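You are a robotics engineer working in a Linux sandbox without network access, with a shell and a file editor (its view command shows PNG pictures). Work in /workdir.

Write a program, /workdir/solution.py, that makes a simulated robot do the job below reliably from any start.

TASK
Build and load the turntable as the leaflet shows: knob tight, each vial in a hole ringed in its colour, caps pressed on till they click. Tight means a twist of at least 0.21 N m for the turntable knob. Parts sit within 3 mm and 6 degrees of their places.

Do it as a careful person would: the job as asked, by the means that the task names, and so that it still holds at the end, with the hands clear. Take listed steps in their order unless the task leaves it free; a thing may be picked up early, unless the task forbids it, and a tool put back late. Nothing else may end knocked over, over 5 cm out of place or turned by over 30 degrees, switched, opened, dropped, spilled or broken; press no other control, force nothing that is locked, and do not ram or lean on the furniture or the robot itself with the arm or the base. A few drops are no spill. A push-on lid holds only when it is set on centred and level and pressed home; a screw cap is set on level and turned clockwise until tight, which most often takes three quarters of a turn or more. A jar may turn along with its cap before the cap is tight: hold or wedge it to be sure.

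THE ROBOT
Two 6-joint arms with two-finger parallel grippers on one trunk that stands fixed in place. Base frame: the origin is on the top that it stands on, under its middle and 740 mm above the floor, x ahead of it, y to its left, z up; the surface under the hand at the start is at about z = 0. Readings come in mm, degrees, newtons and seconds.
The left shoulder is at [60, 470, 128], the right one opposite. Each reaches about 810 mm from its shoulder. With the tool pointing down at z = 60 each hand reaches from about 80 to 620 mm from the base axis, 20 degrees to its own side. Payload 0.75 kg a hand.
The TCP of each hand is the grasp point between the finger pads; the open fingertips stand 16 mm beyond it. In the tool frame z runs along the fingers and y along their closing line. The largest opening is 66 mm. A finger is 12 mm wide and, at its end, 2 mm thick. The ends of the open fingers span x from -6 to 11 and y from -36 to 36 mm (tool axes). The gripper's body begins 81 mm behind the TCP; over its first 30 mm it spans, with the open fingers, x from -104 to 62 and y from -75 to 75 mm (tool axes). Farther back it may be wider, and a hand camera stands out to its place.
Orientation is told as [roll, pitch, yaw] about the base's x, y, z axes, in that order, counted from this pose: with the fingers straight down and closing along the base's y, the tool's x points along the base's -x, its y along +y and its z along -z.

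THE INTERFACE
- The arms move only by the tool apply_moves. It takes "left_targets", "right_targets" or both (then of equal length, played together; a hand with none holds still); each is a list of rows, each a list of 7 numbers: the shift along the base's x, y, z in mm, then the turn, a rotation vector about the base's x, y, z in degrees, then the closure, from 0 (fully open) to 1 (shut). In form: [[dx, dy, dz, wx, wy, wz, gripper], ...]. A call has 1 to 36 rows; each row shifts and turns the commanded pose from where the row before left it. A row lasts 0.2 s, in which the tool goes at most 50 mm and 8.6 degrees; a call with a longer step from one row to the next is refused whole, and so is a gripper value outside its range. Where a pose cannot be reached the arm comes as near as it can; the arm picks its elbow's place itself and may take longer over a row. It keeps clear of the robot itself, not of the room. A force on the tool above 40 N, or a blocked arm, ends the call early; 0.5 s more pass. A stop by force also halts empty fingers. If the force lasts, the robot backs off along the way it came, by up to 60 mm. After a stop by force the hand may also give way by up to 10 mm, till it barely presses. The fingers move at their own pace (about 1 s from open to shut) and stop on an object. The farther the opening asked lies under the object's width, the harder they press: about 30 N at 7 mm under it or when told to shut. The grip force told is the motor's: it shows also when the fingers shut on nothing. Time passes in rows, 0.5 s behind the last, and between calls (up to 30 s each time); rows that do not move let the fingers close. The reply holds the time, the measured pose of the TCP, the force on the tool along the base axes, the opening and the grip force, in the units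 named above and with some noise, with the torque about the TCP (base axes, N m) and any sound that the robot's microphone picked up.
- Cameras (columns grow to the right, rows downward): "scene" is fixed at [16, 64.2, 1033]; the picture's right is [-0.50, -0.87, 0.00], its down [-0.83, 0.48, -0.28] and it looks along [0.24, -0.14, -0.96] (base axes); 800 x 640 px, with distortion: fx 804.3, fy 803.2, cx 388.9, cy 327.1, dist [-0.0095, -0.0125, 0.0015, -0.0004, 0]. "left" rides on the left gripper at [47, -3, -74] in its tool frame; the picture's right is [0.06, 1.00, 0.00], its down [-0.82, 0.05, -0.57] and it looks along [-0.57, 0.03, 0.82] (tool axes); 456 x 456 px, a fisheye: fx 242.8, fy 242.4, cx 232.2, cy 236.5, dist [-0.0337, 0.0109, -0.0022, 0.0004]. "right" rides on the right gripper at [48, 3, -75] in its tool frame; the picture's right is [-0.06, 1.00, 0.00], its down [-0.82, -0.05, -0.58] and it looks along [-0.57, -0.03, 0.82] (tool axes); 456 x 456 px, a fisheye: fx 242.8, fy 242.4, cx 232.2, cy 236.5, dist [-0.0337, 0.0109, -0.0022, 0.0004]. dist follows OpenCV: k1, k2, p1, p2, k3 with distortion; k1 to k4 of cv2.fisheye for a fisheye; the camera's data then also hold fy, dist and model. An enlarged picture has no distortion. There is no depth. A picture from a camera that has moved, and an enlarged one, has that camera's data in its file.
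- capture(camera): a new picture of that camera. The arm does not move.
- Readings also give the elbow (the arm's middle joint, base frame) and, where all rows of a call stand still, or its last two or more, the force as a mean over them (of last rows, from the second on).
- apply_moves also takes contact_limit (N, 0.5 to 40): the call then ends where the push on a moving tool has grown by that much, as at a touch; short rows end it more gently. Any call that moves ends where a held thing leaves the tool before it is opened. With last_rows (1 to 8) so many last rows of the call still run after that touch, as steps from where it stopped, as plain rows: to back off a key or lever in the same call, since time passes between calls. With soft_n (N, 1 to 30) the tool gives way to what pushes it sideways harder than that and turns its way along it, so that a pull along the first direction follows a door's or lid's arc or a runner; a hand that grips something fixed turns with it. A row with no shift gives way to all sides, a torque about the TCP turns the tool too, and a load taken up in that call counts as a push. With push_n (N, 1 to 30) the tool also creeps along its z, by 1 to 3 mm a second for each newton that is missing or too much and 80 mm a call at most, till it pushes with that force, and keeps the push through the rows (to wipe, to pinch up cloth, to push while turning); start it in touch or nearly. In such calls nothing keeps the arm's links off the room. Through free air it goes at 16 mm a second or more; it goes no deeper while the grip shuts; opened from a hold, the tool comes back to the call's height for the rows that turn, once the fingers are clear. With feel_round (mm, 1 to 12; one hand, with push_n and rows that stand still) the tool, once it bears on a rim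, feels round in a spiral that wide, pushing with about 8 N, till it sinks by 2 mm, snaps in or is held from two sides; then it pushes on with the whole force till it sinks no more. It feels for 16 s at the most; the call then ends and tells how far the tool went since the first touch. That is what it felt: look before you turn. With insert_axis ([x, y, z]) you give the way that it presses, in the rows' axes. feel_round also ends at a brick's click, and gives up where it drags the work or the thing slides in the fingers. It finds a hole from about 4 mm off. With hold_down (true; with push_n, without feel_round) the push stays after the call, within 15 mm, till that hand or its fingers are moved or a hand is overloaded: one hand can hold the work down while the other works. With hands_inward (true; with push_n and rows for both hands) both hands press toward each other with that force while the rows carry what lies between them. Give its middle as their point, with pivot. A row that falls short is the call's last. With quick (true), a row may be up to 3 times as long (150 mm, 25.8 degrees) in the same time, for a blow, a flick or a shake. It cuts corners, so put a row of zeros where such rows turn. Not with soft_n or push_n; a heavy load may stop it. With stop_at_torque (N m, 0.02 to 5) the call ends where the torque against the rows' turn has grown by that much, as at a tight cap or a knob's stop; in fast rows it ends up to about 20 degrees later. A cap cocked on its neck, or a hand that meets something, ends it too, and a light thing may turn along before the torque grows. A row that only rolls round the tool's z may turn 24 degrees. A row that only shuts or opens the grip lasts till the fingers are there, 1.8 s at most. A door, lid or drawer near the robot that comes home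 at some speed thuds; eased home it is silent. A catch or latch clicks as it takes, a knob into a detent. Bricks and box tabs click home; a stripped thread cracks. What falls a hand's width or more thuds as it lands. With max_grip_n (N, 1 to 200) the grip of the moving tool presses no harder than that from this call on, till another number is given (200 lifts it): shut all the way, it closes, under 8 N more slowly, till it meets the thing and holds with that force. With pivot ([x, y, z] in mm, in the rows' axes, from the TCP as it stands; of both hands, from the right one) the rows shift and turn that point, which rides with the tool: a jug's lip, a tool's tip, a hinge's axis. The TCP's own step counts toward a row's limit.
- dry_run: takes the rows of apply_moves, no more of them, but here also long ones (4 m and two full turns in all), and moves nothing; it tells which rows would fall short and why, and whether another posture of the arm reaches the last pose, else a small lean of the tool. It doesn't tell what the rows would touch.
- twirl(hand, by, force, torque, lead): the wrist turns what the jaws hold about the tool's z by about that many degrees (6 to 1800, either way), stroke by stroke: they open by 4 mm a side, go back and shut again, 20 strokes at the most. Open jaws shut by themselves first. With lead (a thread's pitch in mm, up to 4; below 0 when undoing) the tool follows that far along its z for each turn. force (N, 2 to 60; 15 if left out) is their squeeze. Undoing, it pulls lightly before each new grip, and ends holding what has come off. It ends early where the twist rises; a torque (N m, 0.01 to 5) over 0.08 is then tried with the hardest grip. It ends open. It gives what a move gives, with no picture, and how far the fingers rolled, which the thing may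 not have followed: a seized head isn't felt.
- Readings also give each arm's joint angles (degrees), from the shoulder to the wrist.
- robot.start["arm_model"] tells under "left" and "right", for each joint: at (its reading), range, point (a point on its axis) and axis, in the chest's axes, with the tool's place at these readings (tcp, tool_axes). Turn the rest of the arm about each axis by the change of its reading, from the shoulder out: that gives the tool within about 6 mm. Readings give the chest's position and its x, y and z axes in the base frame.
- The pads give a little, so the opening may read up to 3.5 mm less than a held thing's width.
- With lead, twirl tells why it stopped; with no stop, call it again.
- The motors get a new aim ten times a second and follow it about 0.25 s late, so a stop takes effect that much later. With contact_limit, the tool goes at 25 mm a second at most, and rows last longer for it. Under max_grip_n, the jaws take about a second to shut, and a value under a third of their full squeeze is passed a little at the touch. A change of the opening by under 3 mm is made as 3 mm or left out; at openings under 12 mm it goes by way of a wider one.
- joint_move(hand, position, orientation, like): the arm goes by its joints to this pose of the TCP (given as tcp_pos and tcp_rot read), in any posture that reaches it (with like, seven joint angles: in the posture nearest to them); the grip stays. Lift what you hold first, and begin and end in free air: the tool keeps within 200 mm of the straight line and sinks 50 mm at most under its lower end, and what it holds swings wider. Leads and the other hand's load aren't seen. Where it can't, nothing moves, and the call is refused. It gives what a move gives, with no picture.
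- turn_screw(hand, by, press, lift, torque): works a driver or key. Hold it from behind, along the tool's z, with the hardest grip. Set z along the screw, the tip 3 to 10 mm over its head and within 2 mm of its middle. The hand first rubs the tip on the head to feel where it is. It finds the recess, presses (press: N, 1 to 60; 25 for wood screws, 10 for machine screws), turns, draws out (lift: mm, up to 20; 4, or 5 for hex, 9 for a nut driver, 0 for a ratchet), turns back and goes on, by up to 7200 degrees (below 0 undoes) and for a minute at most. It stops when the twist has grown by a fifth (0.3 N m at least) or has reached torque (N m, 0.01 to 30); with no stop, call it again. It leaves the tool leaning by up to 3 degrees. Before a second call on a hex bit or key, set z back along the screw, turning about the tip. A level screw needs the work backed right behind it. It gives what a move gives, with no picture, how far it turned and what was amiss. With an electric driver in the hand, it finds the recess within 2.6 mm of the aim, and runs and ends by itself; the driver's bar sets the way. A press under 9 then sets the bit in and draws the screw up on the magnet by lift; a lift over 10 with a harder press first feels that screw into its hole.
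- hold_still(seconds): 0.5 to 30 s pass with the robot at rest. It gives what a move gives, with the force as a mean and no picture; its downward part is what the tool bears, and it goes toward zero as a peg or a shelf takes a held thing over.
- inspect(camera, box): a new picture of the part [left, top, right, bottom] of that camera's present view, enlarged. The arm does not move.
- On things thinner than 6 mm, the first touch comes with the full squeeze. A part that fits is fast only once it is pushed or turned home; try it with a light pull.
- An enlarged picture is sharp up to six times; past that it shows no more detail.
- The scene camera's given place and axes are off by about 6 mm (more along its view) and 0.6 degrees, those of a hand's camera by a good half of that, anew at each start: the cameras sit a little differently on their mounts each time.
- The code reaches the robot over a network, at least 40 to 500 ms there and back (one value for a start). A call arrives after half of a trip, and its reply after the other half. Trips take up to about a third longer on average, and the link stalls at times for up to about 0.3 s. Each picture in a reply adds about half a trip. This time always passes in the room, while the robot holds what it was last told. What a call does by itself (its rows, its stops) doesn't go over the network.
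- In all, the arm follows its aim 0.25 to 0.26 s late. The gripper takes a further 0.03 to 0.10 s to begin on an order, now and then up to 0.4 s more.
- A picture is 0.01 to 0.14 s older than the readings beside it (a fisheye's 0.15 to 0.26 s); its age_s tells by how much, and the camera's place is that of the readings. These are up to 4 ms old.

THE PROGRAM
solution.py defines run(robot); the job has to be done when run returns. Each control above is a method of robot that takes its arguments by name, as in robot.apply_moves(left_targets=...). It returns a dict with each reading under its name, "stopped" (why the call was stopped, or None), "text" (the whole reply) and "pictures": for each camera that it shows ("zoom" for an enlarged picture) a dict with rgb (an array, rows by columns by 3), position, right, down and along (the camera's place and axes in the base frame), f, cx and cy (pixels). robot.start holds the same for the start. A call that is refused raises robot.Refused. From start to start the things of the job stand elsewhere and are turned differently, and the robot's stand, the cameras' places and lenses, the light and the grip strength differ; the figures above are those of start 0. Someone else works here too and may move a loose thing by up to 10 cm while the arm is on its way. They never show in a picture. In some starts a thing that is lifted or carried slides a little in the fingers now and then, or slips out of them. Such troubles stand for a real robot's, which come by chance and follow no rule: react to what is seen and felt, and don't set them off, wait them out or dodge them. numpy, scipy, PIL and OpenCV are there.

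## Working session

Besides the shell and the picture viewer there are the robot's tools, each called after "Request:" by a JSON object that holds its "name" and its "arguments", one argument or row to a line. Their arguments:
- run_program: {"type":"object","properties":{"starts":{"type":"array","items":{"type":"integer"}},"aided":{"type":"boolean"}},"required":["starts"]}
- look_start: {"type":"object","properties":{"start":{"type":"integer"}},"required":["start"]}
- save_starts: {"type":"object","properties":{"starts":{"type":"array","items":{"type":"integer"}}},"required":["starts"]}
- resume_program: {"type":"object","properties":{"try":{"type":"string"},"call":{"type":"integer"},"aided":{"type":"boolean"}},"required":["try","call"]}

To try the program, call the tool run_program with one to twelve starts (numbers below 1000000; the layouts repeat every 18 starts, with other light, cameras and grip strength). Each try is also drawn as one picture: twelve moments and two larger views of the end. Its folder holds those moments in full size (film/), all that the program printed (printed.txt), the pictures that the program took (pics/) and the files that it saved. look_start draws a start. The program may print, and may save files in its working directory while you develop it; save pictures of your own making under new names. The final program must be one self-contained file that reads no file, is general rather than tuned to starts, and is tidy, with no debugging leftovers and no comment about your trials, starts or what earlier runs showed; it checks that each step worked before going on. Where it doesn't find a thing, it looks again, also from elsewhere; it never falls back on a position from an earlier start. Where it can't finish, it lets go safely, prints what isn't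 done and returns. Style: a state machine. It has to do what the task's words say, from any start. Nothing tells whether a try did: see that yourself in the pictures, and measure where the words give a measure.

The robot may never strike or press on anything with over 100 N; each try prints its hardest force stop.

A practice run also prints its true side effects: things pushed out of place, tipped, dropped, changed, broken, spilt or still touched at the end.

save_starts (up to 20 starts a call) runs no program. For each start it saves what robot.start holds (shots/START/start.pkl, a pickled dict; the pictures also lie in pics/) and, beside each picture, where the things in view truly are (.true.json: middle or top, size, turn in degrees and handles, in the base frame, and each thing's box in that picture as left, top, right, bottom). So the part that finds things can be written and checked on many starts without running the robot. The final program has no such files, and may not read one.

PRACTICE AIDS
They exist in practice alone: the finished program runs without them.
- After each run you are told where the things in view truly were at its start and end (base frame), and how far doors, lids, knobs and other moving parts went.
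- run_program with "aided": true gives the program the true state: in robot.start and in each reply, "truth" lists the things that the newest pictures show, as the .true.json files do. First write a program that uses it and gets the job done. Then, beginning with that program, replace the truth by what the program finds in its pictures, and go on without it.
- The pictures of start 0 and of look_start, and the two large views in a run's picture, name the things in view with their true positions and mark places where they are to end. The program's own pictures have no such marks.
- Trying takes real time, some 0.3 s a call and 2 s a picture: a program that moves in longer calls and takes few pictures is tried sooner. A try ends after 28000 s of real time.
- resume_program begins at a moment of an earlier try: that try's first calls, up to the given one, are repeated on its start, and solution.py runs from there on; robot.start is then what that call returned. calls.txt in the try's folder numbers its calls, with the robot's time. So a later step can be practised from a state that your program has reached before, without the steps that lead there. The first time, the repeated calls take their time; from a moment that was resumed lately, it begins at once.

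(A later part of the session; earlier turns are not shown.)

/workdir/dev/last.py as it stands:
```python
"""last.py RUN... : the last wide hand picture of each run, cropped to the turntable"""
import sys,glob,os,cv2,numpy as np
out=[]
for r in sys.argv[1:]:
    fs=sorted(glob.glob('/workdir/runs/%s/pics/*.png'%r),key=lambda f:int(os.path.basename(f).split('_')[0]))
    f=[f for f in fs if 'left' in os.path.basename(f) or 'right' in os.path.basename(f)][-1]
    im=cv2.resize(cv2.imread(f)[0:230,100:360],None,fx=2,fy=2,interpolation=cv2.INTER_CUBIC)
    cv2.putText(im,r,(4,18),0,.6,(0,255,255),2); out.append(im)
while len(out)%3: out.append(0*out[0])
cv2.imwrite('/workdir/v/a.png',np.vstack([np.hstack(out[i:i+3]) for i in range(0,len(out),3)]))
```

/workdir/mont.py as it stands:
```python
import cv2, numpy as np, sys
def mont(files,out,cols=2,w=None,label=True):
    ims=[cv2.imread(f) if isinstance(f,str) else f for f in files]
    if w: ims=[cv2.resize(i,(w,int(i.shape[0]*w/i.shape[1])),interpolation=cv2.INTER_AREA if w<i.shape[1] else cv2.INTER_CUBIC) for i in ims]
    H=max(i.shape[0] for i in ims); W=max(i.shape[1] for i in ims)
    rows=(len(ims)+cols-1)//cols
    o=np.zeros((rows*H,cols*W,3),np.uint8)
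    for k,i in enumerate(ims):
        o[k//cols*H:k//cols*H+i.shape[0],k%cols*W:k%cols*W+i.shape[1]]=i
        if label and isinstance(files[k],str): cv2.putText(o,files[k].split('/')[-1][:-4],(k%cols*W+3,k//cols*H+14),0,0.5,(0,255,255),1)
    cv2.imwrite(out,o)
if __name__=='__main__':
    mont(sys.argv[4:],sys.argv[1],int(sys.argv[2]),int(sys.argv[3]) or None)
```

Request:
{"name": "run_program", "arguments": {
  "starts": [204,205,206,207,208,209,210,211,212,213,214,215]
}}

```text
start 204: the program ran to its end; ended at 1286 s after 666 calls; force stops 0; side effects: none; picture: runs/079_start204/film.png
truly, at the start (base frame, mm): turntable base middle [206.0, -60.0, 35.0], turned -81.0 degrees; brass spacer middle [-34.0, 148.0, 8.0], turned 101.0 degrees; brass spacer middle [55.0, 68.0, 8.0], turned 159.0 degrees; brass spacer middle [159.0, 70.0, 8.0], turned 104.0 degrees; hole plate middle [287.0, 191.0, 9.0], turned -90.0 degrees; blue banded vial middle [347.0, -113.0, 23.0], turned -148.0 degrees; orange banded vial middle [192.0, -286.0, 23.0], turned 94.0 degrees; green banded vial middle [418.0, -348.0, 23.0], turned 89.0 degrees; orange banded vial middle [147.0, -308.0, 23.0], turned -5.0 degrees; green banded vial middle [132.0, -362.0, 23.0], turned 36.0 degrees; blue banded vial middle [469.0, -244.0, 23.0], turned 10.0 degrees; turntable knob middle [276.0, 365.0, 8.0], turned 143.0 degrees; snap cap middle [106.0, 117.0, 6.0], turned -23.0 degrees; snap cap middle [332.0, -417.0, 6.0], turned -34.0 degrees; snap cap middle [-17.0, -149.0, 6.0], turned -35.0 degrees; snap cap middle [73.0, -172.0, 6.0], turned -1.0 degrees
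truly, at the end (base frame, mm): turntable base middle [206.0, -59.0, 35.0], turned -82.0 degrees; hole plate middle [206.0, -60.0, 49.0], turned -81.0 degrees; blue banded vial middle [145.0, -69.0, 47.0], turned -123.0 degrees; orange banded vial middle [169.0, -110.0, 47.0], turned 119.0 degrees; green banded vial middle [268.0, -50.0, 47.0], turned 111.0 degrees; orange banded vial middle [256.0, -96.0, 47.0], turned 4.0 degrees; green banded vial middle [215.0, -121.0, 47.0], turned 62.0 degrees; blue banded vial middle [242.0, -10.0, 47.0], turned 66.0 degrees; turntable knob middle [206.0, -59.0, 66.0], turned 72.0 degrees; snap cap middle [256.0, -96.0, 67.0], turned -43.0 degrees; snap cap middle [242.0, -10.0, 67.0], turned 21.0 degrees; snap cap middle [268.0, -50.0, 68.0], turned -115.0 degrees; snap cap middle [145.0, -69.0, 67.0], turned -5.0 degrees; snap cap middle [215.0, -121.0, 67.0], turned 51.0 degrees; snap cap middle [170.0, -110.0, 68.0], turned -180.0 degrees; gas inlet tube middle [271.0, 470.0, 54.0], turned -90.0 degrees
fetch: the spacer is not where it was
The turntable is built and loaded.

start 205: the program ran to its end; ended at 1126 s after 657 calls; force stops 0; side effects: none; picture: runs/079_start205/film.png
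truly, at the start (base frame, mm): turntable base middle [272.0, -77.0, 35.0], turned -97.0 degrees; brass spacer middle [145.0, -89.0, 8.0], turned -69.0 degrees; brass spacer middle [400.0, 5.0, 8.0], turned 17.0 degrees; brass spacer middle [220.0, 54.0, 8.0], turned -113.0 degrees; hole plate middle [346.0, 261.0, 9.0], turned -3.0 degrees; blue banded vial middle [244.0, -419.0, 23.0], turned 33.0 degrees; orange banded vial middle [410.0, -64.0, 23.0], turned 107.0 degrees; green banded vial middle [117.0, -217.0, 23.0], turned -95.0 degrees; orange banded vial middle [285.0, -210.0, 23.0], turned -83.0 degrees; green banded vial middle [74.0, -311.0, 23.0], turned 132.0 degrees; blue banded vial middle [211.0, -353.0, 23.0], turned 166.0 degrees; turntable knob middle [144.0, 239.0, 8.0], turned 87.0 degrees; snap cap middle [80.0, 45.0, 6.0], turned -168.0 degrees; snap cap middle [182.0, -225.0, 6.0], turned 121.0 degrees; snap cap middle [185.0, -441.0, 6.0], turned -65.0 degrees; snap cap middle [467.0, -315.0, 6.0], turned -29.0 degrees
truly, at the end (base frame, mm): turntable base middle [272.0, -77.0, 35.0], turned -98.0 degrees; hole plate middle [272.0, -77.0, 49.0], turned -98.0 degrees; blue banded vial middle [322.0, -40.0, 47.0], turned 84.0 degrees; orange banded vial middle [308.0, -126.0, 47.0], turned 98.0 degrees; green banded vial middle [263.0, -139.0, 47.0], turned -101.0 degrees; orange banded vial middle [222.0, -114.0, 47.0], turned -76.0 degrees; green banded vial middle [333.0, -86.0, 47.0], turned 64.0 degrees; blue banded vial middle [210.0, -68.0, 47.0], turned -158.0 degrees; turntable knob middle [272.0, -77.0, 66.0], turned 75.0 degrees; snap cap middle [333.0, -86.0, 67.0], turned -177.0 degrees; snap cap middle [210.0, -68.0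, 67.0], turned 128.0 degrees; snap cap middle [322.0, -40.0, 67.0], turned 3.0 degrees; snap cap middle [309.0, -126.0, 67.0], turned 5.0 degrees; snap cap middle [222.0, -114.0, 67.0], turned 84.0 degrees; snap cap middle [263.0, -139.0, 67.0], turned -83.0 degrees; black indicator electrode middle [321.0, 460.0, 56.0], turned -90.0 degrees
The turntable is built and loaded.

start 206: the program ran to its end; ended at 1166 s after 672 calls; force stops 0; side effects: none; picture: runs/079_start206/film.png
truly, at the start (base frame, mm): turntable base middle [350.0, -49.0, 35.0], turned -91.0 degrees; brass spacer middle [301.0, -243.0, 8.0], turned -44.0 degrees; brass spacer middle [388.0, 60.0, 8.0], turned -51.0 degrees; brass spacer middle [411.0, 104.0, 8.0], turned -122.0 degrees; hole plate middle [289.0, 264.0, 9.0], turned -14.0 degrees; blue banded vial middle [487.0, -61.0, 23.0], turned -156.0 degrees; orange banded vial middle [62.0, -310.0, 23.0], turned -57.0 degrees; green banded vial middle [482.0, -203.0, 23.0], turned -92.0 degrees; orange banded vial middle [48.0, -243.0, 23.0], turned 77.0 degrees; green banded vial middle [207.0, -272.0, 23.0], turned -82.0 degrees; blue banded vial middle [215.0, 76.0, 23.0], turned -56.0 degrees; turntable knob middle [130.0, 91.0, 8.0], turned 80.0 degrees; snap cap middle [285.0, -178.0, 6.0], turned -51.0 degrees; snap cap middle [303.0, -423.0, 6.0], turned -87.0 degrees; snap cap middle [112.0, -86.0, 6.0], turned 58.0 degrees; snap cap middle [463.0, 83.0, 6.0], turned -137.0 degrees
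truly, at the end (base frame, mm): turntable base middle [351.0, -51.0, 35.0], turned -95.0 degrees; brass spacer middle [342.0, -18.0, 32.0], turned 11.0 degrees; hole plate middle [351.0, -51.0, 49.0], turned -95.0 degrees; blue banded vial middle [398.0, -11.0, 47.0], turned -171.0 degrees; orange banded vial middle [391.0, -99.0, 47.0], turned -75.0 degrees; green banded vial middle [413.0, -57.0, 47.0], turned -81.0 degrees; orange banded vial middle [304.0, -91.0, 47.0], turned 57.0 degrees; green banded vial middle [346.0, -114.0, 47.0], turned -85.0 degrees; blue banded vial middle [289.0, -46.0, 47.0], turned -61.0 degrees; turntable knob middle [351.0, -51.0, 66.0], turned 28.0 degrees; snap cap middle [289.0, -46.0, 68.0], turned -40.0 degrees; snap cap middle [413.0, -57.0, 67.0], turned -49.0 degrees; snap cap middle [391.0, -99.0, 67.0], turned 23.0 degrees; snap cap middle [346.0, -114.0, 68.0], turned -180.0 degrees; snap cap middle [398.0, -11.0, 68.0], turned 26.0 degrees; snap cap middle [304.0, -91.0, 67.0], turned 113.0 degrees
The turntable is built and loaded.

start 207: the program ran to its end; ended at 1240 s after 648 calls; force stops 0; side effects: none; picture: runs/079_start207/film.png
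truly, at the start (base frame, mm): turntable base middle [310.0, -17.0, 35.0], turned 104.0 degrees; brass spacer middle [115.0, 60.0, 8.0], turned -151.0 degrees; brass spacer middle [121.0, 112.0, 8.0], turned 144.0 degrees; brass spacer middle [118.0, -52.0, 8.0], turned -78.0 degrees; hole plate middle [359.0, 244.0, 9.0], turned 88.0 degrees; blue banded vial middle [475.0, 53.0, 23.0], turned -123.0 degrees; orange banded vial middle [446.0, 107.0, 23.0], turned 168.0 degrees; green banded vial middle [378.0, -424.0, 23.0], turned -108.0 degrees; orange banded vial middle [150.0, -160.0, 23.0], turned 129.0 degrees; green banded vial middle [156.0, -116.0, 23.0], turned 141.0 degrees; blue banded vial middle [311.0, -201.0, 23.0], turned -4.0 degrees; turntable knob middle [232.0, 135.0, 8.0], turned -147.0 degrees; snap cap middle [261.0, -374.0, 6.0], turned -57.0 degrees; snap cap middle [556.0, -245.0, 6.0], turned -51.0 degrees; snap cap middle [318.0, -251.0, 6.0], turned 137.0 degrees; snap cap middle [156.0, -247.0, 6.0], turned -27.0 degrees
truly, at the end (base frame, mm): turntable base middle [310.0, -17.0, 35.0], turned 104.0 degrees; brass spacer middle [277.0, -25.0, 32.0], turned 165.0 degrees; hole plate middle [310.0, -18.0, 49.0], turned 103.0 degrees; blue banded vial middle [370.0, -4.0, 47.0], turned -139.0 degrees; orange banded vial middle [343.0, 35.0, 47.0], turned -168.0 degrees; green banded vial middle [251.0, -32.0, 47.0], turned -84.0 degrees; orange banded vial middle [257.0, 15.0, 47.0], turned 127.0 degrees; green banded vial middle [296.0, 42.0, 47.0], turned 138.0 degrees; blue banded vial middle [278.0, -70.0, 47.0], turned -6.0 degrees; turntable knob middle [310.0, -17.0, 66.0], turned -169.0 degrees; snap cap middle [251.0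, -32.0, 67.0], turned -12.0 degrees; snap cap middle [278.0, -70.0, 67.0], turned -11.0 degrees; snap cap middle [370.0, -4.0, 67.0], turned 149.0 degrees; snap cap middle [343.0, 35.0, 67.0], turned -49.0 degrees; snap cap middle [296.0, 42.0, 68.0], turned -69.0 degrees; snap cap middle [257.0, 15.0, 67.0], turned -76.0 degrees
The turntable is built and loaded.

start 208: the program ran to its end; ended at 1362 s after 647 calls; force stops 0; side effects: none; picture: runs/079_start208/film.png
truly, at the start (base frame, mm): turntable base middle [350.0, -136.0, 35.0], turned -98.0 degrees; brass spacer middle [217.0, 118.0, 8.0], turned 108.0 degrees; brass spacer middle [83.0, 27.0, 8.0], turned 3.0 degrees; brass spacer middle [271.0, 87.0, 8.0], turned -177.0 degrees; hole plate middle [405.0, 126.0, 9.0], turned -98.0 degrees; blue banded vial middle [578.0, -331.0, 23.0], turned 143.0 degrees; orange banded vial middle [156.0, -157.0, 23.0], turned 77.0 degrees; green banded vial middle [307.0, -400.0, 23.0], turned 154.0 degrees; orange banded vial middle [301.0, -476.0, 23.0], turned -63.0 degrees; green banded vial middle [322.0, -295.0, 23.0], turned -120.0 degrees; blue banded vial middle [491.0, -39.0, 23.0], turned -51.0 degrees; turntable knob middle [246.0, 33.0, 8.0], turned -140.0 degrees; snap cap middle [255.0, -318.0, 6.0], turned -80.0 degrees; snap cap middle [516.0, -403.0, 6.0], turned 93.0 degrees; snap cap middle [206.0, -269.0, 6.0], turned -141.0 degrees; snap cap middle [251.0, -432.0, 6.0], turned -144.0 degrees
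truly, at the end (base frame, mm): turntable base middle [350.0, -135.0, 35.0], turned -99.0 degrees; brass spacer middle [383.0, -140.0, 32.0], turned 22.0 degrees; brass spacer middle [343.0, -102.0, 32.0], turned 25.0 degrees; brass spacer middle [333.0, -165.0, 32.0], turned 163.0 degrees; hole plate middle [349.0, -135.0, 49.0], turned -99.0 degrees; blue banded vial middle [400.0, -98.0, 47.0], turned -90.0 degrees; orange banded vial middle [299.0, -172.0, 47.0], turned 68.0 degrees; green banded vial middle [411.0, -144.0, 47.0], turned 143.0 degrees; orange banded vial middle [386.0, -184.0, 47.0], turned -15.0 degrees; green banded vial middle [340.0, -196.0, 47.0], turned -99.0 degrees; blue banded vial middle [288.0, -125.0, 47.0], turned -45.0 degrees; turntable knob middle [350.0, -135.0, 66.0], turned 175.0 degrees; snap cap middle [340.0, -196.0, 68.0], turned -73.0 degrees; snap cap middle [411.0, -144.0, 67.0], turned 125.0 degrees; snap cap middle [299.0, -172.0, 67.0], turned -150.0 degrees; snap cap middle [386.0, -184.0, 67.0], turned -107.0 degrees
The turntable is built and loaded.

start 209: the program ran to its end; ended at 1446 s after 721 calls; force stops 0; side effects: none; picture: runs/079_start209/film.png
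truly, at the start (base frame, mm): turntable base middle [274.0, -37.0, 35.0], turned 7.0 degrees; brass spacer middle [95.0, -52.0, 8.0], turned -152.0 degrees; brass spacer middle [416.0, -20.0, 8.0], turned 121.0 degrees; brass spacer middle [96.0, 305.0, 8.0], turned 142.0 degrees; hole plate middle [366.0, 192.0, 9.0], turned -59.0 degrees; blue banded vial middle [416.0, -142.0, 23.0], turned -85.0 degrees; orange banded vial middle [189.0, -335.0, 23.0], turned 62.0 degrees; green banded vial middle [554.0, -229.0, 23.0], turned -1.0 degrees; orange banded vial middle [270.0, -301.0, 23.0], turned 24.0 degrees; green banded vial middle [112.0, -108.0, 23.0], turned -104.0 degrees; blue banded vial middle [330.0, -375.0, 23.0], turned 28.0 degrees; turntable knob middle [123.0, 42.0, 8.0], turned -136.0 degrees; snap cap middle [563.0, -343.0, 6.0], turned 11.0 degrees; snap cap middle [277.0, -227.0, 6.0], turned -44.0 degrees; snap cap middle [457.0, -14.0, 6.0], turned 88.0 degrees; snap cap middle [320.0, -256.0, 6.0], turned -179.0 degrees
truly, at the end (base frame, mm): turntable base middle [274.0, -38.0, 35.0], turned 7.0 degrees; hole plate middle [275.0, -38.0, 49.0], turned 7.0 degrees; blue banded vial middle [283.0, -100.0, 47.0], turned -63.0 degrees; orange banded vial middle [313.0, 11.0, 47.0], turned 69.0 degrees; green banded vial middle [268.0, 24.0, 47.0], turned 51.0 degrees; orange banded vial middle [325.0, -76.0, 47.0], turned 51.0 degrees; green banded vial middle [337.0, -30.0, 47.0], turned -127.0 degrees; blue banded vial middle [226.0, 0.0, 47.0], turned 65.0 degrees; turntable knob middle [274.0, -38.0, 66.0], turned -152.0 degrees; snap cap middle [268.0, 24.0, 67.0], turned 62.0 degrees; snap cap middle [337.0, -30.0, 67.0],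 turned -39.0 degrees; snap cap middle [325.0, -76.0, 67.0], turned 94.0 degrees; snap cap middle [226.0, 0.0, 67.0], turned -53.0 degrees; snap cap middle [283.0, -100.0, 67.0], turned -24.0 degrees; snap cap middle [313.0, 11.0, 67.0], turned 17.0 degrees; gas inlet tube middle [371.0, 470.0, 54.0], turned -90.0 degrees
place: the right arm did not arrive (stopped in row 9 (right hand): the held thing left the tool; the commanded pose is now the measured one)
fetch: the cap is not where it was
The turntable is built and loaded.

start 210: the program ran to its end; ended at 1301 s after 671 calls; force stops 0; side effects: none; picture: runs/079_start210/film.png
truly, at the start (base frame, mm): turntable base middle [355.0, 5.0, 35.0], turned 124.0 degrees; brass spacer middle [209.0, 82.0, 8.0], turned -38.0 degrees; brass spacer middle [321.0, -244.0, 8.0], turned -63.0 degrees; brass spacer middle [76.0, 218.0, 8.0], turned 166.0 degrees; hole plate middle [379.0, 230.0, 9.0], turned 172.0 degrees; blue banded vial middle [305.0, -306.0, 23.0], turned 32.0 degrees; orange banded vial middle [307.0, -381.0, 23.0], turned 6.0 degrees; green banded vial middle [260.0, -225.0, 23.0], turned -74.0 degrees; orange banded vial middle [366.0, -436.0, 23.0], turned 30.0 degrees; green banded vial middle [418.0, -358.0, 23.0], turned 62.0 degrees; blue banded vial middle [146.0, -137.0, 23.0], turned 170.0 degrees; turntable knob middle [193.0, 184.0, 8.0], turned 133.0 degrees; snap cap middle [543.0, -293.0, 6.0], turned -149.0 degrees; snap cap middle [428.0, -143.0, 6.0], turned -58.0 degrees; snap cap middle [160.0, -256.0, 6.0], turned -148.0 degrees; snap cap middle [170.0, -25.0, 6.0], turned 99.0 degrees
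truly, at the end (base frame, mm): turntable base middle [355.0, 5.0, 35.0], turned 123.0 degrees; brass spacer middle [327.0, -13.0, 32.0], turned -81.0 degrees; hole plate middle [355.0, 5.0, 49.0], turned 123.0 degrees; blue banded vial middle [342.0, -56.0, 47.0], turned 51.0 degrees; orange banded vial middle [367.0, 66.0, 47.0], turned 53.0 degrees; green banded vial middle [321.0, 58.0, 47.0], turned -9.0 degrees; orange banded vial middle [294.0, 17.0, 47.0], turned 93.0 degrees; green banded vial middle [302.0, -29.0, 47.0], turned 66.0 degrees; blue banded vial middle [407.0, 39.0, 47.0], turned 145.0 degrees; turntable knob middle [355.0, 5.0, 66.0], turned 115.0 degrees; snap cap middle [302.0, -29.0, 67.0], turned -101.0 degrees; snap cap middle [407.0, 39.0, 67.0], turned -107.0 degrees; snap cap middle [321.0, 58.0, 67.0], turned -143.0 degrees; snap cap middle [367.0, 66.0, 68.0], turned 117.0 degrees; snap cap middle [294.0, 17.0, 67.0], turned -88.0 degrees; snap cap middle [343.0, -56.0, 68.0], turned 123.0 degrees
The turntable is built and loaded.

start 211: the program ran to its end; ended at 1430 s after 670 calls; force stops 0; side effects: none; picture: runs/079_start211/film.png
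truly, at the start (base frame, mm): turntable base middle [288.0, -28.0, 35.0], turned -17.0 degrees; brass spacer middle [135.0, -19.0, 8.0], turned 109.0 degrees; brass spacer middle [428.0, -2.0, 8.0], turned -146.0 degrees; brass spacer middle [148.0, -95.0, 8.0], turned -46.0 degrees; hole plate middle [238.0, 296.0, 9.0], turned -118.0 degrees; blue banded vial middle [157.0, -161.0, 23.0], turned -45.0 degrees; orange banded vial middle [194.0, -404.0, 23.0], turned -100.0 degrees; green banded vial middle [443.0, -138.0, 23.0], turned 129.0 degrees; orange banded vial middle [200.0, -360.0, 23.0], turned -140.0 degrees; green banded vial middle [441.0, -216.0, 23.0], turned 76.0 degrees; blue banded vial middle [199.0, -228.0, 23.0], turned -67.0 degrees; turntable knob middle [201.0, 145.0, 8.0], turned -65.0 degrees; snap cap middle [250.0, 106.0, 6.0], turned 98.0 degrees; snap cap middle [404.0, -367.0, 6.0], turned 81.0 degrees; snap cap middle [249.0, -326.0, 6.0], turned -150.0 degrees; snap cap middle [-18.0, -255.0, 6.0], turned -94.0 degrees
truly, at the end (base frame, mm): turntable base middle [287.0, -29.0, 35.0], turned -18.0 degrees; hole plate middle [287.0, -29.0, 49.0], turned -19.0 degrees; blue banded vial middle [268.0, -88.0, 47.0], turned -63.0 degrees; orange banded vial middle [343.0, -1.0, 47.0], turned -140.0 degrees; green banded vial middle [346.0, -48.0, 47.0], turned 106.0 degrees; orange banded vial middle [315.0, -84.0, 47.0], turned -130.0 degrees; green banded vial middle [307.0, 31.0, 47.0], turned 102.0 degrees; blue banded vial middle [260.0, 27.0, 47.0], turned -43.0 degrees; turntable knob middle [287.0, -29.0, 66.0], turned -87.0 degrees; snap cap middle [268.0, -88.0, 68.0], turned 96.0 degrees; snap cap middle [307.0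, 31.0, 67.0], turned 122.0 degrees; snap cap middle [315.0, -84.0, 67.0], turned -125.0 degrees; snap cap middle [260.0, 27.0, 67.0], turned -127.0 degrees; snap cap middle [343.0, -1.0, 67.0], turned 167.0 degrees; snap cap middle [346.0, -48.0, 67.0], turned -11.0 degrees; gas inlet tube middle [321.0, 470.0, 54.0], turned -90.0 degrees
The turntable is built and loaded.

start 212: the program ran to its end; ended at 1344 s after 758 calls; force stops 6, the hardest at 40 N; side effects: none; picture: runs/079_start212/film.png
truly, at the start (base frame, mm): turntable base middle [281.0, 36.0, 35.0], turned -100.0 degrees; brass spacer middle [114.0, 142.0, 8.0], turned 61.0 degrees; brass spacer middle [218.0, 168.0, 8.0], turned -156.0 degrees; brass spacer middle [406.0, 108.0, 8.0], turned 89.0 degrees; hole plate middle [249.0, 293.0, 9.0], turned 98.0 degrees; blue banded vial middle [321.0, -85.0, 23.0], turned -1.0 degrees; orange banded vial middle [261.0, -232.0, 23.0], turned 169.0 degrees; green banded vial middle [209.0, -191.0, 23.0], turned -105.0 degrees; orange banded vial middle [464.0, -319.0, 23.0], turned -80.0 degrees; green banded vial middle [70.0, -211.0, 23.0], turned -169.0 degrees; blue banded vial middle [108.0, -147.0, 23.0], turned -140.0 degrees; turntable knob middle [131.0, 61.0, 8.0], turned 51.0 degrees; snap cap middle [422.0, 156.0, 6.0], turned -94.0 degrees; snap cap middle [262.0, -189.0, 6.0], turned -167.0 degrees; snap cap middle [284.0, -288.0, 6.0], turned 70.0 degrees; snap cap middle [451.0, -265.0, 6.0], turned -20.0 degrees
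truly, at the end (base frame, mm): turntable base middle [302.0, -62.0, 35.0], turned -111.0 degrees; hole plate middle [303.0, -61.0, 49.0], turned -111.0 degrees; blue banded vial middle [359.0, -36.0, 47.0], turned 70.0 degrees; orange banded vial middle [246.0, -87.0, 47.0], turned 179.0 degrees; green banded vial middle [280.0, -120.0, 47.0], turned -112.0 degrees; orange banded vial middle [328.0, -118.0, 47.0], turned -13.0 degrees; green banded vial middle [361.0, -84.0, 47.0], turned 133.0 degrees; blue banded vial middle [245.0, -39.0, 47.0], turned -142.0 degrees; turntable knob middle [302.0, -62.0, 66.0], turned -7.0 degrees; snap cap middle [359.0, -37.0, 68.0], turned -99.0 degrees; snap cap middle [246.0, -87.0, 68.0], turned -157.0 degrees; snap cap middle [280.0, -120.0, 67.0], turned 93.0 degrees; snap cap middle [328.0, -118.0, 68.0], turned 4.0 degrees; snap cap middle [361.0, -84.0, 67.0], turned -17.0 degrees; snap cap middle [245.0, -39.0, 67.0], turned -128.0 degrees; gas inlet tube middle [321.0, 520.0, 54.0], turned -90.0 degrees
place: the right arm did not arrive (stopped in row 3 (right hand): the arm was blocked; the commanded pose is now the measured one)
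put_aside: something is in the way of the knob
put_aside: the right arm did not arrive (stopped in row 3 (right hand): the force on the tool passed its limit at 40 N (the readings are from after the stop); the commanded pose is now the measured one)
put_aside: the right arm did not arrive (stopped in row 4 (right hand): the force on the tool passed its limit at 40 N (the readings are from after the stop); the commanded pose is now the measured one)
put_aside: the right arm did not arrive (stopped in row 4 (right hand): the force on the tool passed its limit at 40 N (the readings are from after the stop); the commanded pose is now the measured one)
put_aside: the right arm did not arrive (stopped in row 4 (right hand): the force on the tool passed its limit at 40 N (the readings are from after the stop); the commanded pose is now the measured one)
put_aside: the right arm did not arrive (stopped in row 2 (right hand): the force on the tool passed its limit at 40 N (the readings are from after the stop); the commanded pose is now the measured one)
put_aside: something is in the way of the knob
put_aside: the right arm did not arrive (stopped in row 5 (right hand): the force on the tool passed its limit at 40 N (the readings are from after the stop); the commanded pose is now the measured one)
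place: the hand cannot bring the knob to its place
fetch: the blue lies otherwise than it seemed to
The turntable is built and loaded.

start 213: the program ran to its end; ended at 1231 s after 650 calls; force stops 0; side effects: none; picture: runs/079_start213/film.png
truly, at the start (base frame, mm): turntable base middle [316.0, -167.0, 35.0], turned 178.0 degrees; brass spacer middle [50.0, -119.0, 8.0], turned 76.0 degrees; brass spacer middle [137.0, 56.0, 8.0], turned -8.0 degrees; brass spacer middle [112.0, 213.0, 8.0], turned -125.0 degrees; hole plate middle [344.0, 53.0, 9.0], turned -21.0 degrees; blue banded vial middle [466.0, -365.0, 23.0], turned 23.0 degrees; orange banded vial middle [444.0, -461.0, 23.0], turned -14.0 degrees; green banded vial middle [92.0, -283.0, 23.0], turned -111.0 degrees; orange banded vial middle [205.0, -409.0, 23.0], turned -105.0 degrees; green banded vial middle [158.0, -51.0, 23.0], turned -24.0 degrees; blue banded vial middle [219.0, -479.0, 23.0], turned 43.0 degrees; turntable knob middle [174.0, -149.0, 8.0], turned -135.0 degrees; snap cap middle [182.0, 42.0, 6.0], turned -95.0 degrees; snap cap middle [129.0, -229.0, 6.0], turned 114.0 degrees; snap cap middle [265.0, -409.0, 6.0], turned 3.0 degrees; snap cap middle [515.0, -369.0, 6.0], turned -75.0 degrees
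truly, at the end (base frame, mm): turntable base middle [316.0, -167.0, 35.0], turned 177.0 degrees; brass spacer middle [285.0, -154.0, 32.0], turned 0.0 degrees; brass spacer middle [349.0, -157.0, 32.0], turned -40.0 degrees; hole plate middle [317.0, -167.0, 49.0], turned 177.0 degrees; blue banded vial middle [321.0, -106.0, 47.0], turned 69.0 degrees; orange banded vial middle [270.0, -208.0, 47.0], turned 55.0 degrees; green banded vial middle [313.0, -230.0, 47.0], turned -131.0 degrees; orange banded vial middle [275.0, -120.0, 47.0], turned -88.0 degrees; green banded vial middle [255.0, -164.0, 47.0], turned -43.0 degrees; blue banded vial middle [358.0, -214.0, 47.0], turned 83.0 degrees; turntable knob middle [316.0, -167.0, 66.0], turned -175.0 degrees; snap cap middle [275.0, -120.0, 67.0], turned -109.0 degrees; snap cap middle [321.0, -106.0, 67.0], turned 88.0 degrees; snap cap middle [270.0, -208.0, 67.0], turned 41.0 degrees; snap cap middle [313.0, -229.0, 68.0], turned -64.0 degrees; snap cap middle [358.0, -214.0, 67.0], turned 69.0 degrees
fetch: the cap is not where it was
The turntable is built and loaded.

start 214: the program ran to its end; ended at 1258 s after 655 calls; force stops 0; side effects: none; picture: runs/079_start214/film.png
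truly, at the start (base frame, mm): turntable base middle [305.0, -109.0, 35.0], turned -90.0 degrees; brass spacer middle [414.0, -154.0, 8.0], turned -26.0 degrees; brass spacer middle [79.0, 109.0, 8.0], turned 109.0 degrees; brass spacer middle [453.0, 37.0, 8.0], turned -113.0 degrees; hole plate middle [357.0, 221.0, 9.0], turned -52.0 degrees; blue banded vial middle [479.0, -455.0, 23.0], turned 178.0 degrees; orange banded vial middle [494.0, -242.0, 23.0], turned -138.0 degrees; green banded vial middle [565.0, -344.0, 23.0], turned -73.0 degrees; orange banded vial middle [180.0, -171.0, 23.0], turned 111.0 degrees; green banded vial middle [316.0, -283.0, 23.0], turned 142.0 degrees; blue banded vial middle [499.0, 15.0, 23.0], turned 22.0 degrees; turntable knob middle [177.0, 76.0, 8.0], turned 141.0 degrees; snap cap middle [406.0, -442.0, 6.0], turned 119.0 degrees; snap cap middle [209.0, -292.0, 6.0], turned -145.0 degrees; snap cap middle [486.0, -71.0, 6.0], turned -122.0 degrees; snap cap middle [100.0, -149.0, 6.0], turned 176.0 degrees
truly, at the end (base frame, mm): turntable base middle [307.0, -115.0, 35.0], turned -96.0 degrees; hole plate middle [308.0, -115.0, 49.0], turned -95.0 degrees; blue banded vial middle [355.0, -76.0, 47.0], turned -127.0 degrees; orange banded vial middle [347.0, -164.0, 47.0], turned -128.0 degrees; green banded vial middle [369.0, -121.0, 47.0], turned -95.0 degrees; orange banded vial middle [260.0, -155.0, 47.0], turned 106.0 degrees; green banded vial middle [302.0, -177.0, 47.0], turned 168.0 degrees; blue banded vial middle [246.0, -110.0, 47.0], turned -12.0 degrees; turntable knob middle [307.0, -115.0, 66.0], turned 102.0 degrees; snap cap middle [355.0, -76.0, 67.0], turned 173.0 degrees; snap cap middle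 [260.0, -155.0, 68.0], turned -137.0 degrees; snap cap middle [302.0, -177.0, 67.0], turned -110.0 degrees; snap cap middle [246.0, -110.0, 68.0], turned 158.0 degrees; snap cap middle [369.0, -121.0, 67.0], turned -61.0 degrees; snap cap middle [347.0, -164.0, 67.0], turned 16.0 degrees; black indicator electrode middle [371.0, 460.0, 56.0], turned -90.0 degrees
The turntable is built and loaded.

start 215: the program ran to its end; ended at 1112 s after 630 calls; force stops 0; side effects: none; picture: runs/079_start215/film.png
truly, at the start (base frame, mm): turntable base middle [334.0, -139.0, 35.0], turned -80.0 degrees; brass spacer middle [145.0, -58.0, 8.0], turned 158.0 degrees; brass spacer middle [479.0, -48.0, 8.0], turned -24.0 degrees; brass spacer middle [184.0, -4.0, 8.0], turned -116.0 degrees; hole plate middle [305.0, 121.0, 9.0], turned -89.0 degrees; blue banded vial middle [302.0, -531.0, 23.0], turned -178.0 degrees; orange banded vial middle [261.0, -281.0, 23.0], turned -23.0 degrees; green banded vial middle [327.0, -358.0, 23.0], turned 79.0 degrees; orange banded vial middle [188.0, -265.0, 23.0], turned 63.0 degrees; green banded vial middle [189.0, -168.0, 23.0], turned -29.0 degrees; blue banded vial middle [189.0, -457.0, 23.0], turned -135.0 degrees; turntable knob middle [202.0, -80.0, 8.0], turned -143.0 degrees; snap cap middle [577.0, -397.0, 6.0], turned 115.0 degrees; snap cap middle [538.0, -483.0, 6.0], turned 77.0 degrees; snap cap middle [281.0, -405.0, 6.0], turned 81.0 degrees; snap cap middle [463.0, -480.0, 6.0], turned -122.0 degrees
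truly, at the end (base frame, mm): turntable base middle [334.0, -140.0, 35.0], turned -81.0 degrees; brass spacer middle [318.0, -111.0, 32.0], turned -163.0 degrees; brass spacer middle [368.0, -135.0, 32.0], turned -60.0 degrees; brass spacer middle [327.0, -174.0, 32.0], turned -131.0 degrees; hole plate middle [333.0, -140.0, 49.0], turned -81.0 degrees; blue banded vial middle [369.0, -90.0, 47.0], turned -122.0 degrees; orange banded vial middle [298.0, -191.0, 47.0], turned -14.0 degrees; green banded vial middle [395.0, -130.0, 47.0], turned 88.0 degrees; orange banded vial middle [384.0, -177.0, 47.0], turned 43.0 degrees; green banded vial middle [344.0, -201.0, 47.0], turned -34.0 degrees; blue banded vial middle [272.0, -151.0, 47.0], turned -66.0 degrees; turntable knob middle [334.0, -140.0, 66.0], turned 177.0 degrees; snap cap middle [369.0, -90.0, 67.0], turned 158.0 degrees; snap cap middle [395.0, -130.0, 67.0], turned 116.0 degrees; snap cap middle [272.0, -151.0, 67.0], turned 121.0 degrees; snap cap middle [384.0, -176.0, 68.0], turned -82.0 degrees
The turntable is built and loaded.
```

```bash
cd /workdir; ls runs/079_start212 | head; ls runs/079_start212/pics | wc -l; grep -n -i "blocked\|passed its limit" runs/079_start212/calls.txt | cut -c1-260; cat dev/t65.py; cd dev; python3 last.py 079_start208 079_start213 079_start215 079_start212
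```

```text
calls.txt
film
film.png
pics
printed.txt
solution.py
442
import pickle,sys,numpy as np,re
np.set_printoptions(suppress=True)
st,log=pickle.load(open(sys.argv[1]+'/calls.pkl','rb'))
for i in range(int(sys.argv[2]),int(sys.argv[3])+1):
    n,k,r=log[i-1]
    if n!='apply_moves': continue
    side='left' if 'left_targets' in k else 'right'
    rows=np.array(k[side+'_targets'])
    t=re.search(r'[^\n]*out of reach[^\n]*',r['text'])
    print(i,len(rows),rows[:,:6].sum(0).round(0),r[side+'_tcp_pos'],r[side+'_joint angles'],(r['stopped'] or '')[:80],t[0][:260] if t else '')
print(np.array(st['arm_model']['left']['range']).tolist(), st['arm_model']['left']['point'][1])
```

View /workdir/v/a.png

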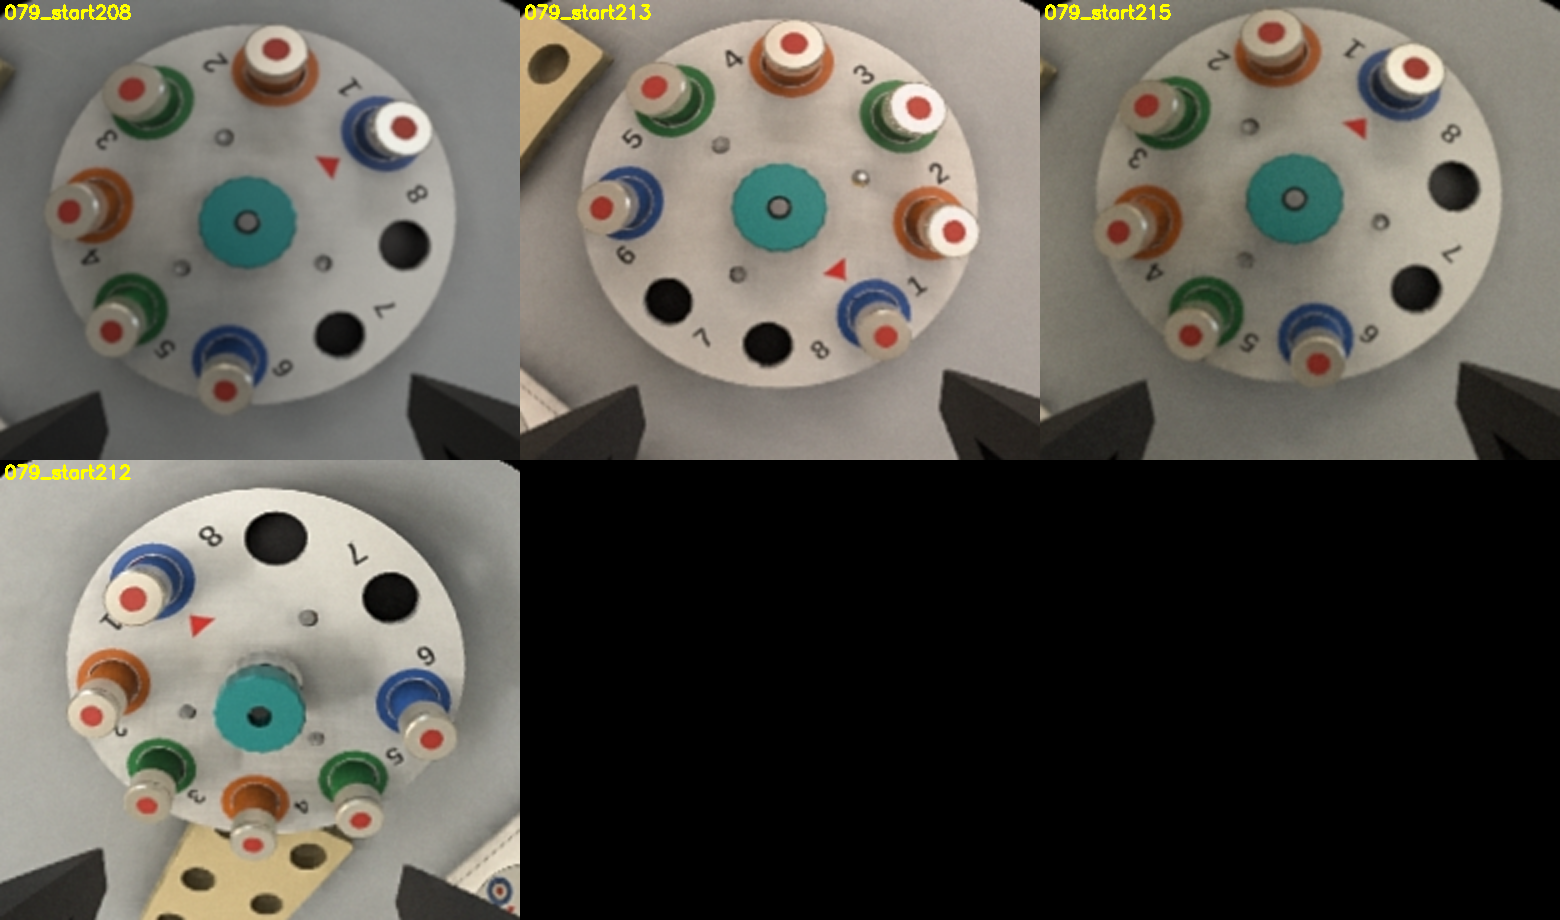

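View /workdir/runs/079_start212/film.png

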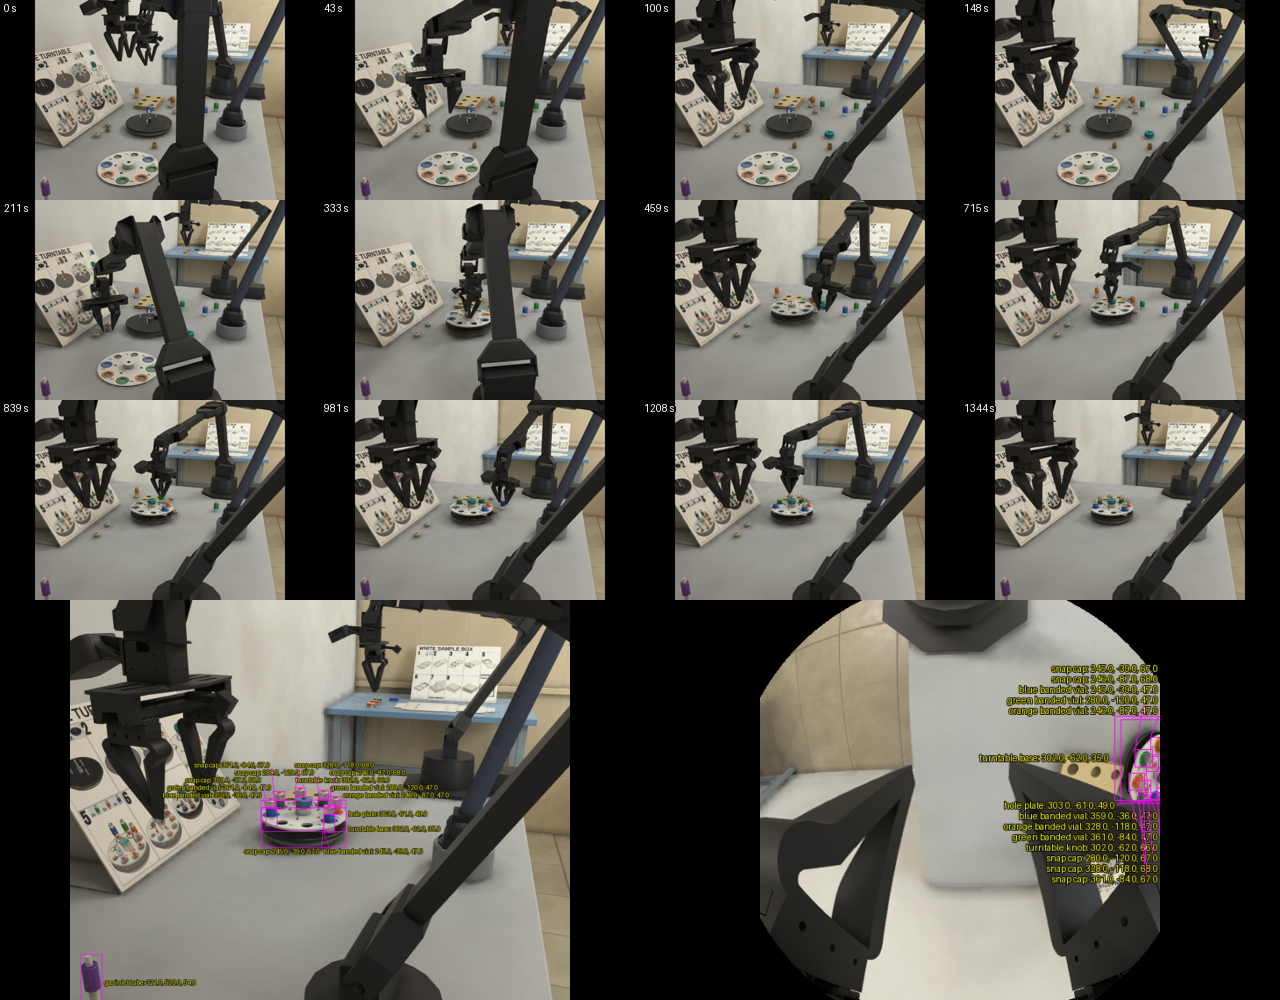

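```bash
cd /workdir; head -5 runs/079_start212/calls.txt | cut -c1-300; cat runs/079_start212/printed.txt | cut -c1-150; awk '$0 ~ /./' runs/079_start212/calls.txt | sed -n 205,330p | cut -c1-150
```

```text
1 2.0 s apply_moves
2 4.8 s apply_moves
3 4.9 s capture
4 10.0 s apply_moves
5 10.1 s capture
place: the right arm did not arrive (stopped in row 3 (right hand): the arm was blocked; the commanded pose is now the measured one)
put_aside: something is in the way of the knob
put_aside: the right arm did not arrive (stopped in row 3 (right hand): the force on the tool passed its limit at 40 N (the readings are from after th
put_aside: the right arm did not arrive (stopped in row 4 (right hand): the force on the tool passed its limit at 40 N (the readings are from after th
put_aside: the right arm did not arrive (stopped in row 4 (right hand): the force on the tool passed its limit at 40 N (the readings are from after th
put_aside: the right arm did not arrive (stopped in row 4 (right hand): the force on the tool passed its limit at 40 N (the readings are from after th
put_aside: the right arm did not arrive (stopped in row 2 (right hand): the force on the tool passed its limit at 40 N (the readings are from after th
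put_aside: something is in the way of the knob
put_aside: the right arm did not arrive (stopped in row 5 (right hand): the force on the tool passed its limit at 40 N (the readings are from after th
place: the hand cannot bring the knob to its place
fetch: the blue lies otherwise than it seemed to
The turntable is built and loaded.
205 390.8 s apply_moves
206 392.6 s apply_moves
207 393.9 s apply_moves
208 396.9 s apply_moves
209 398.7 s apply_moves
210 398.7 s capture
211 398.9 s inspect
212 400.8 s apply_moves
213 400.8 s capture
214 402.0 s apply_moves
215 404.4 s apply_moves
216 407.9 s apply_moves
217 407.9 s capture
218 408.0 s inspect
219 409.5 s apply_moves
220 410.6 s apply_moves
221 412.0 s apply_moves
222 414.1 s apply_moves
223 416.9 s apply_moves
224 418.4 s apply_moves
225 421.1 s apply_moves
226 422.9 s apply_moves
227 425.2 s apply_moves
228 426.8 s apply_moves
229 429.6 s apply_moves
230 431.3 s apply_moves
231 434.1 s apply_moves
232 435.6 s apply_moves
233 438.0 s apply_moves
234 440.8 s apply_moves
235 440.8 s capture
236 440.9 s inspect
237 443.0 s apply_moves
238 444.3 s apply_moves
239 445.5 s apply_moves
240 447.6 s apply_moves
241 450.4 s apply_moves
242 452.5 s apply_moves
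243 455.3 s apply_moves
244 459.2 s apply_moves
245 459.3 s capture
246 459.4 s inspect
247 462.4 s apply_moves
248 464.5 s apply_moves
249 465.5 s apply_moves
250 468.1 s apply_moves
251 471.6 s apply_moves
252 476.0 s apply_moves
253 476.1 s capture
254 478.8 s apply_moves
255 478.8 s capture
256 482.1 s apply_moves
257 482.1 s capture
258 482.6 s inspect
259 484.6 s apply_moves
260 487.6 s apply_moves
261 489.4 s apply_moves
262 490.6 s apply_moves
263 493.4 s apply_moves
264 495.8 s apply_moves
265 498.4 s apply_moves
266 498.5 s capture
267 498.6 s inspect
268 502.0 s apply_moves
269 504.2 s apply_moves
270 505.1 s apply_moves
271 507.9 s apply_moves
272 512.5 s apply_moves
273 516.7 s apply_moves
274 516.8 s capture
275 521.2 s apply_moves
276 521.3 s capture
277 521.7 s inspect
278 523.7 s apply_moves
279 526.5 s apply_moves
280 528.3 s apply_moves
281 529.4 s apply_moves
282 532.0 s apply_moves
283 535.7 s apply_moves
284 535.7 s capture
285 537.7 s apply_moves
286 537.8 s capture
287 537.9 s inspect
288 539.7 s apply_moves
289 541.5 s apply_moves
290 543.2 s apply_moves
291 545.0 s apply_moves
292 546.8 s apply_moves
293 549.8 s apply_moves
294 550.5 s apply_moves
295 554.7 s apply_moves
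296 555.5 s apply_moves
297 556.5 s apply_moves
298 564.2 s apply_moves
299 564.3 s capture
300 564.5 s inspect
301 566.7 s apply_moves
302 569.0 s apply_moves
303 570.2 s apply_moves
304 571.0 s apply_moves
305 578.8 s apply_moves
306 579.5 s apply_moves
307 580.5 s apply_moves
308 588.3 s apply_moves
309 588.4 s capture
310 588.5 s inspect
311 590.4 s apply_moves
312 592.1 s apply_moves
313 593.3 s apply_moves
314 594.1 s apply_moves
315 601.9 s apply_moves
316 602.7 s apply_moves
317 603.6 s apply_moves
318 611.4 s apply_moves
319 611.5 s capture
320 611.6 s inspect
321 612.8 s apply_moves
322 613.6 s apply_moves
323 621.4 s apply_moves
324 622.2 s apply_moves
325 623.1 s apply_moves
326 630.9 s apply_moves
327 631.0 s capture
328 631.1 s inspect
329 632.2 s apply_moves
330 633.0 s apply_moves
```

```bash
cd /workdir; cat dev/pics.py; cat dev/harness.py; cat dev/replay.py; ls runs/079_start212/pics | sed -n 100,110p; ls runs/079_start212/film
```

```text
# pics.py cols width RUN:call,call ... -> v/a.png
from replay import *
ims=[]
for a in sys.argv[3:]:
    r,c=a.split(':'); f=Fake(rundir(r))
    for n in map(int,c.split(',')):
        i=max(k for k in f.pic if k<n); im=cv2.imread(f.pic[i]); im=np.clip(im*(150/np.percentile(im,80)),0,255).astype(np.uint8); cv2.putText(im,'%s %d'%(r,i+1),(4,20),0,.7,(0,255,255),2); ims.append(im)
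mont(ims,'../v/a.png',int(sys.argv[1]),int(sys.argv[2]))

# ---- development harness (not part of the final program)
import pickle as _pk, traceback as _tb, time as _tm, sys as _sys, types as _ty, os as _os, io as _io
np.set_printoptions(precision=1,suppress=True,linewidth=220,floatmode='fixed')
_DBG=[]
class _P(_pk.Pickler):
    def persistent_id(s,o):
        if isinstance(o,_Proxy): return 'robot'
        if isinstance(o,type) and globals().get(o.__name__) is o and o.__module__==Pose.__module__: return o.__name__
class _U(_pk.Unpickler):
    def persistent_load(s,n): return s.robot if n=='robot' else globals()[n]
def dbg(*a):
    if a[0]=='quiet': return
    if a[0]=='state':
        if not _Proxy.echo:
            _os.makedirs('snap',exist_ok=True); _P(open('snap/%d_%s.pkl'%(len(_Proxy.log)+_Proxy.first,a[1]),'wb')).dump(a[2])
        a=a[:2]
        if a[1] in('fetch','place','choose','fill','check_cap','press_cap','turn_knob','check_knob'): return
    _DBG.append('[%d] '%(len(_Proxy.log)+_Proxy.first)+' '.join(str(round(x,2)) if isinstance(x,float) else str(x) for x in a).replace('the force on the tool changed by as much as was asked','TOUCH').replace("; the commanded pose now lies on the row's line, as far along as the tool got",'').replace('; the commanded pose is now the measured one','').replace(' (left hand)','').replace(' (right hand)',''))
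    if _Proxy.echo: print(_DBG[-1])
def _strip(r):
    r=dict(r); r['pictures']={k:{a:b for a,b in p.items() if a!='rgb'} for k,p in r.get('pictures',{}).items()}; return r
class _Proxy:
    log=[]; echo=False; first=0
    def __init__(s,r): s._r=r; s.start=r.start; s.Refused=r.Refused
    def __getattr__(s,n):
        f=getattr(s._r,n)
        def g(**k):
            try: r=f(**k)
            except s.Refused as e:
                s.log.append((n,k,'REFUSED '+str(e))); raise
            s.log.append((n,k,_strip(r))); return r
        return g
_run=run
def run(robot):
    p=_Proxy(robot); t=_tm.time()
    try:
        if globals().get('RESUME'):
            u=_U(open(RESUME,'rb')); u.robot=p; job=u.load(); n,name=_os.path.basename(RESUME)[:-4].split('_',1); _Proxy.first=int(n)
            globals().get('resumed',lambda job,name:job.work(getattr(job,name)))(job,name)
        else: _run(p)
    except Exception: print(_tb.format_exc()[-900:])
    finally:
        if not _Proxy.echo:
            _pk.dump((robot.start,p.log),open('calls.pkl','wb')); open('dbg.txt','w').write('\n'.join(_DBG)+'\n')
        print('calls',len(p.log),'real %d'%(_tm.time()-t))
"""replay logged replies through the current code: replay(run_dir, extra_files, hook)"""
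import glob,pickle,sys,os,cv2,numpy as np
sys.path.insert(0,'/workdir')
from mont import mont
class Done(BaseException): pass
class Fake:
    class Refused(Exception): pass
    def __init__(s,d):
        s.d=d; s.start,s.log=pickle.load(open(d+'/calls.pkl','rb')); s.i=0; s.stop=10**9
        s.pics=sorted((f for f in glob.glob(d+'/pics/*.png') if not os.path.basename(f).startswith('000_')),key=lambda f:int(os.path.basename(f).split('_')[0]))
        s.pic={}; k=len(s.pics)-sum(isinstance(r,dict) and bool(r['pictures']) for n,kw,r in s.log)
        for i,(n,kw,r) in enumerate(s.log):
            if isinstance(r,dict) and r['pictures']: s.pic[i]=s.pics[k]; k+=1
    def reply(s,i):
        r=s.log[i][2]
        if isinstance(r,str): raise s.Refused(r)
        r=dict(r); r['pictures']={k:dict(p,rgb=cv2.imread(s.pic[i])[...,::-1].copy()) for k,p in r['pictures'].items()}
        return r
    def __getattr__(s,n):
        def g(**k):
            if s.i>=min(len(s.log),s.stop): raise Done
            if s.log[s.i][0]!=n: print('DIVERGED at',s.i,n,s.log[s.i][0]); raise Done
            s.i+=1; return s.reply(s.i-1)
        return g
def rundir(n): return sorted(glob.glob('/workdir/runs/*%s'%n))[-1]
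def module(files=(),frozen=None):
    G={'__name__':'sol'}; import types; m=types.ModuleType('sol'); sys.modules['sol']=m; G=m.__dict__
    for f in ([frozen] if frozen else sorted(glob.glob('/workdir/src/[a-y]_*.py'))+list(files)+['/workdir/dev/harness.py']): exec(compile(open(f).read(),f,'exec'),G)
    G['_Proxy'].echo=True
    return m
def play(m,d,stop=10**9,echo=False):
    f=Fake(d); f.stop=stop; m._Proxy.log.clear(); m._DBG.clear()
    if not echo: m.dbg=lambda *a:None
    try: m.run(f)
    except Done: pass
    return f
def truth(d):
    s=int(d.split('start')[-1])%18; T={}
    for f in glob.glob('/workdir/shots/%d/pics/*.true.json'%s):
        import json; j=json.load(open(f)); j=j if isinstance(j,list) else j.get('things',j)
        for t in j: T[(t['name'],tuple(t['centre']))]=t
    return T
def snap(m,run,name):
    f=Fake(rundir(run)); u=m._U(open(sorted(glob.glob(f.d+'/snap/%s*.pkl'%name))[0],'rb')); u.robot=m._Proxy(f); return u.load()
153_left.png
154_zoom.json
154_zoom.png
156_left.json
156_left.png
157_zoom.json
157_zoom.png
165_left.json
165_left.png
167_left.json
167_left.png
00_0s.png
01_43s.png
02_100s.png
03_148s.png
04_211s.png
05_333s.png
06_459s.png
07_715s.png
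08_839s.png
09_981s.png
10_1208s.png
11_1344s.png
```

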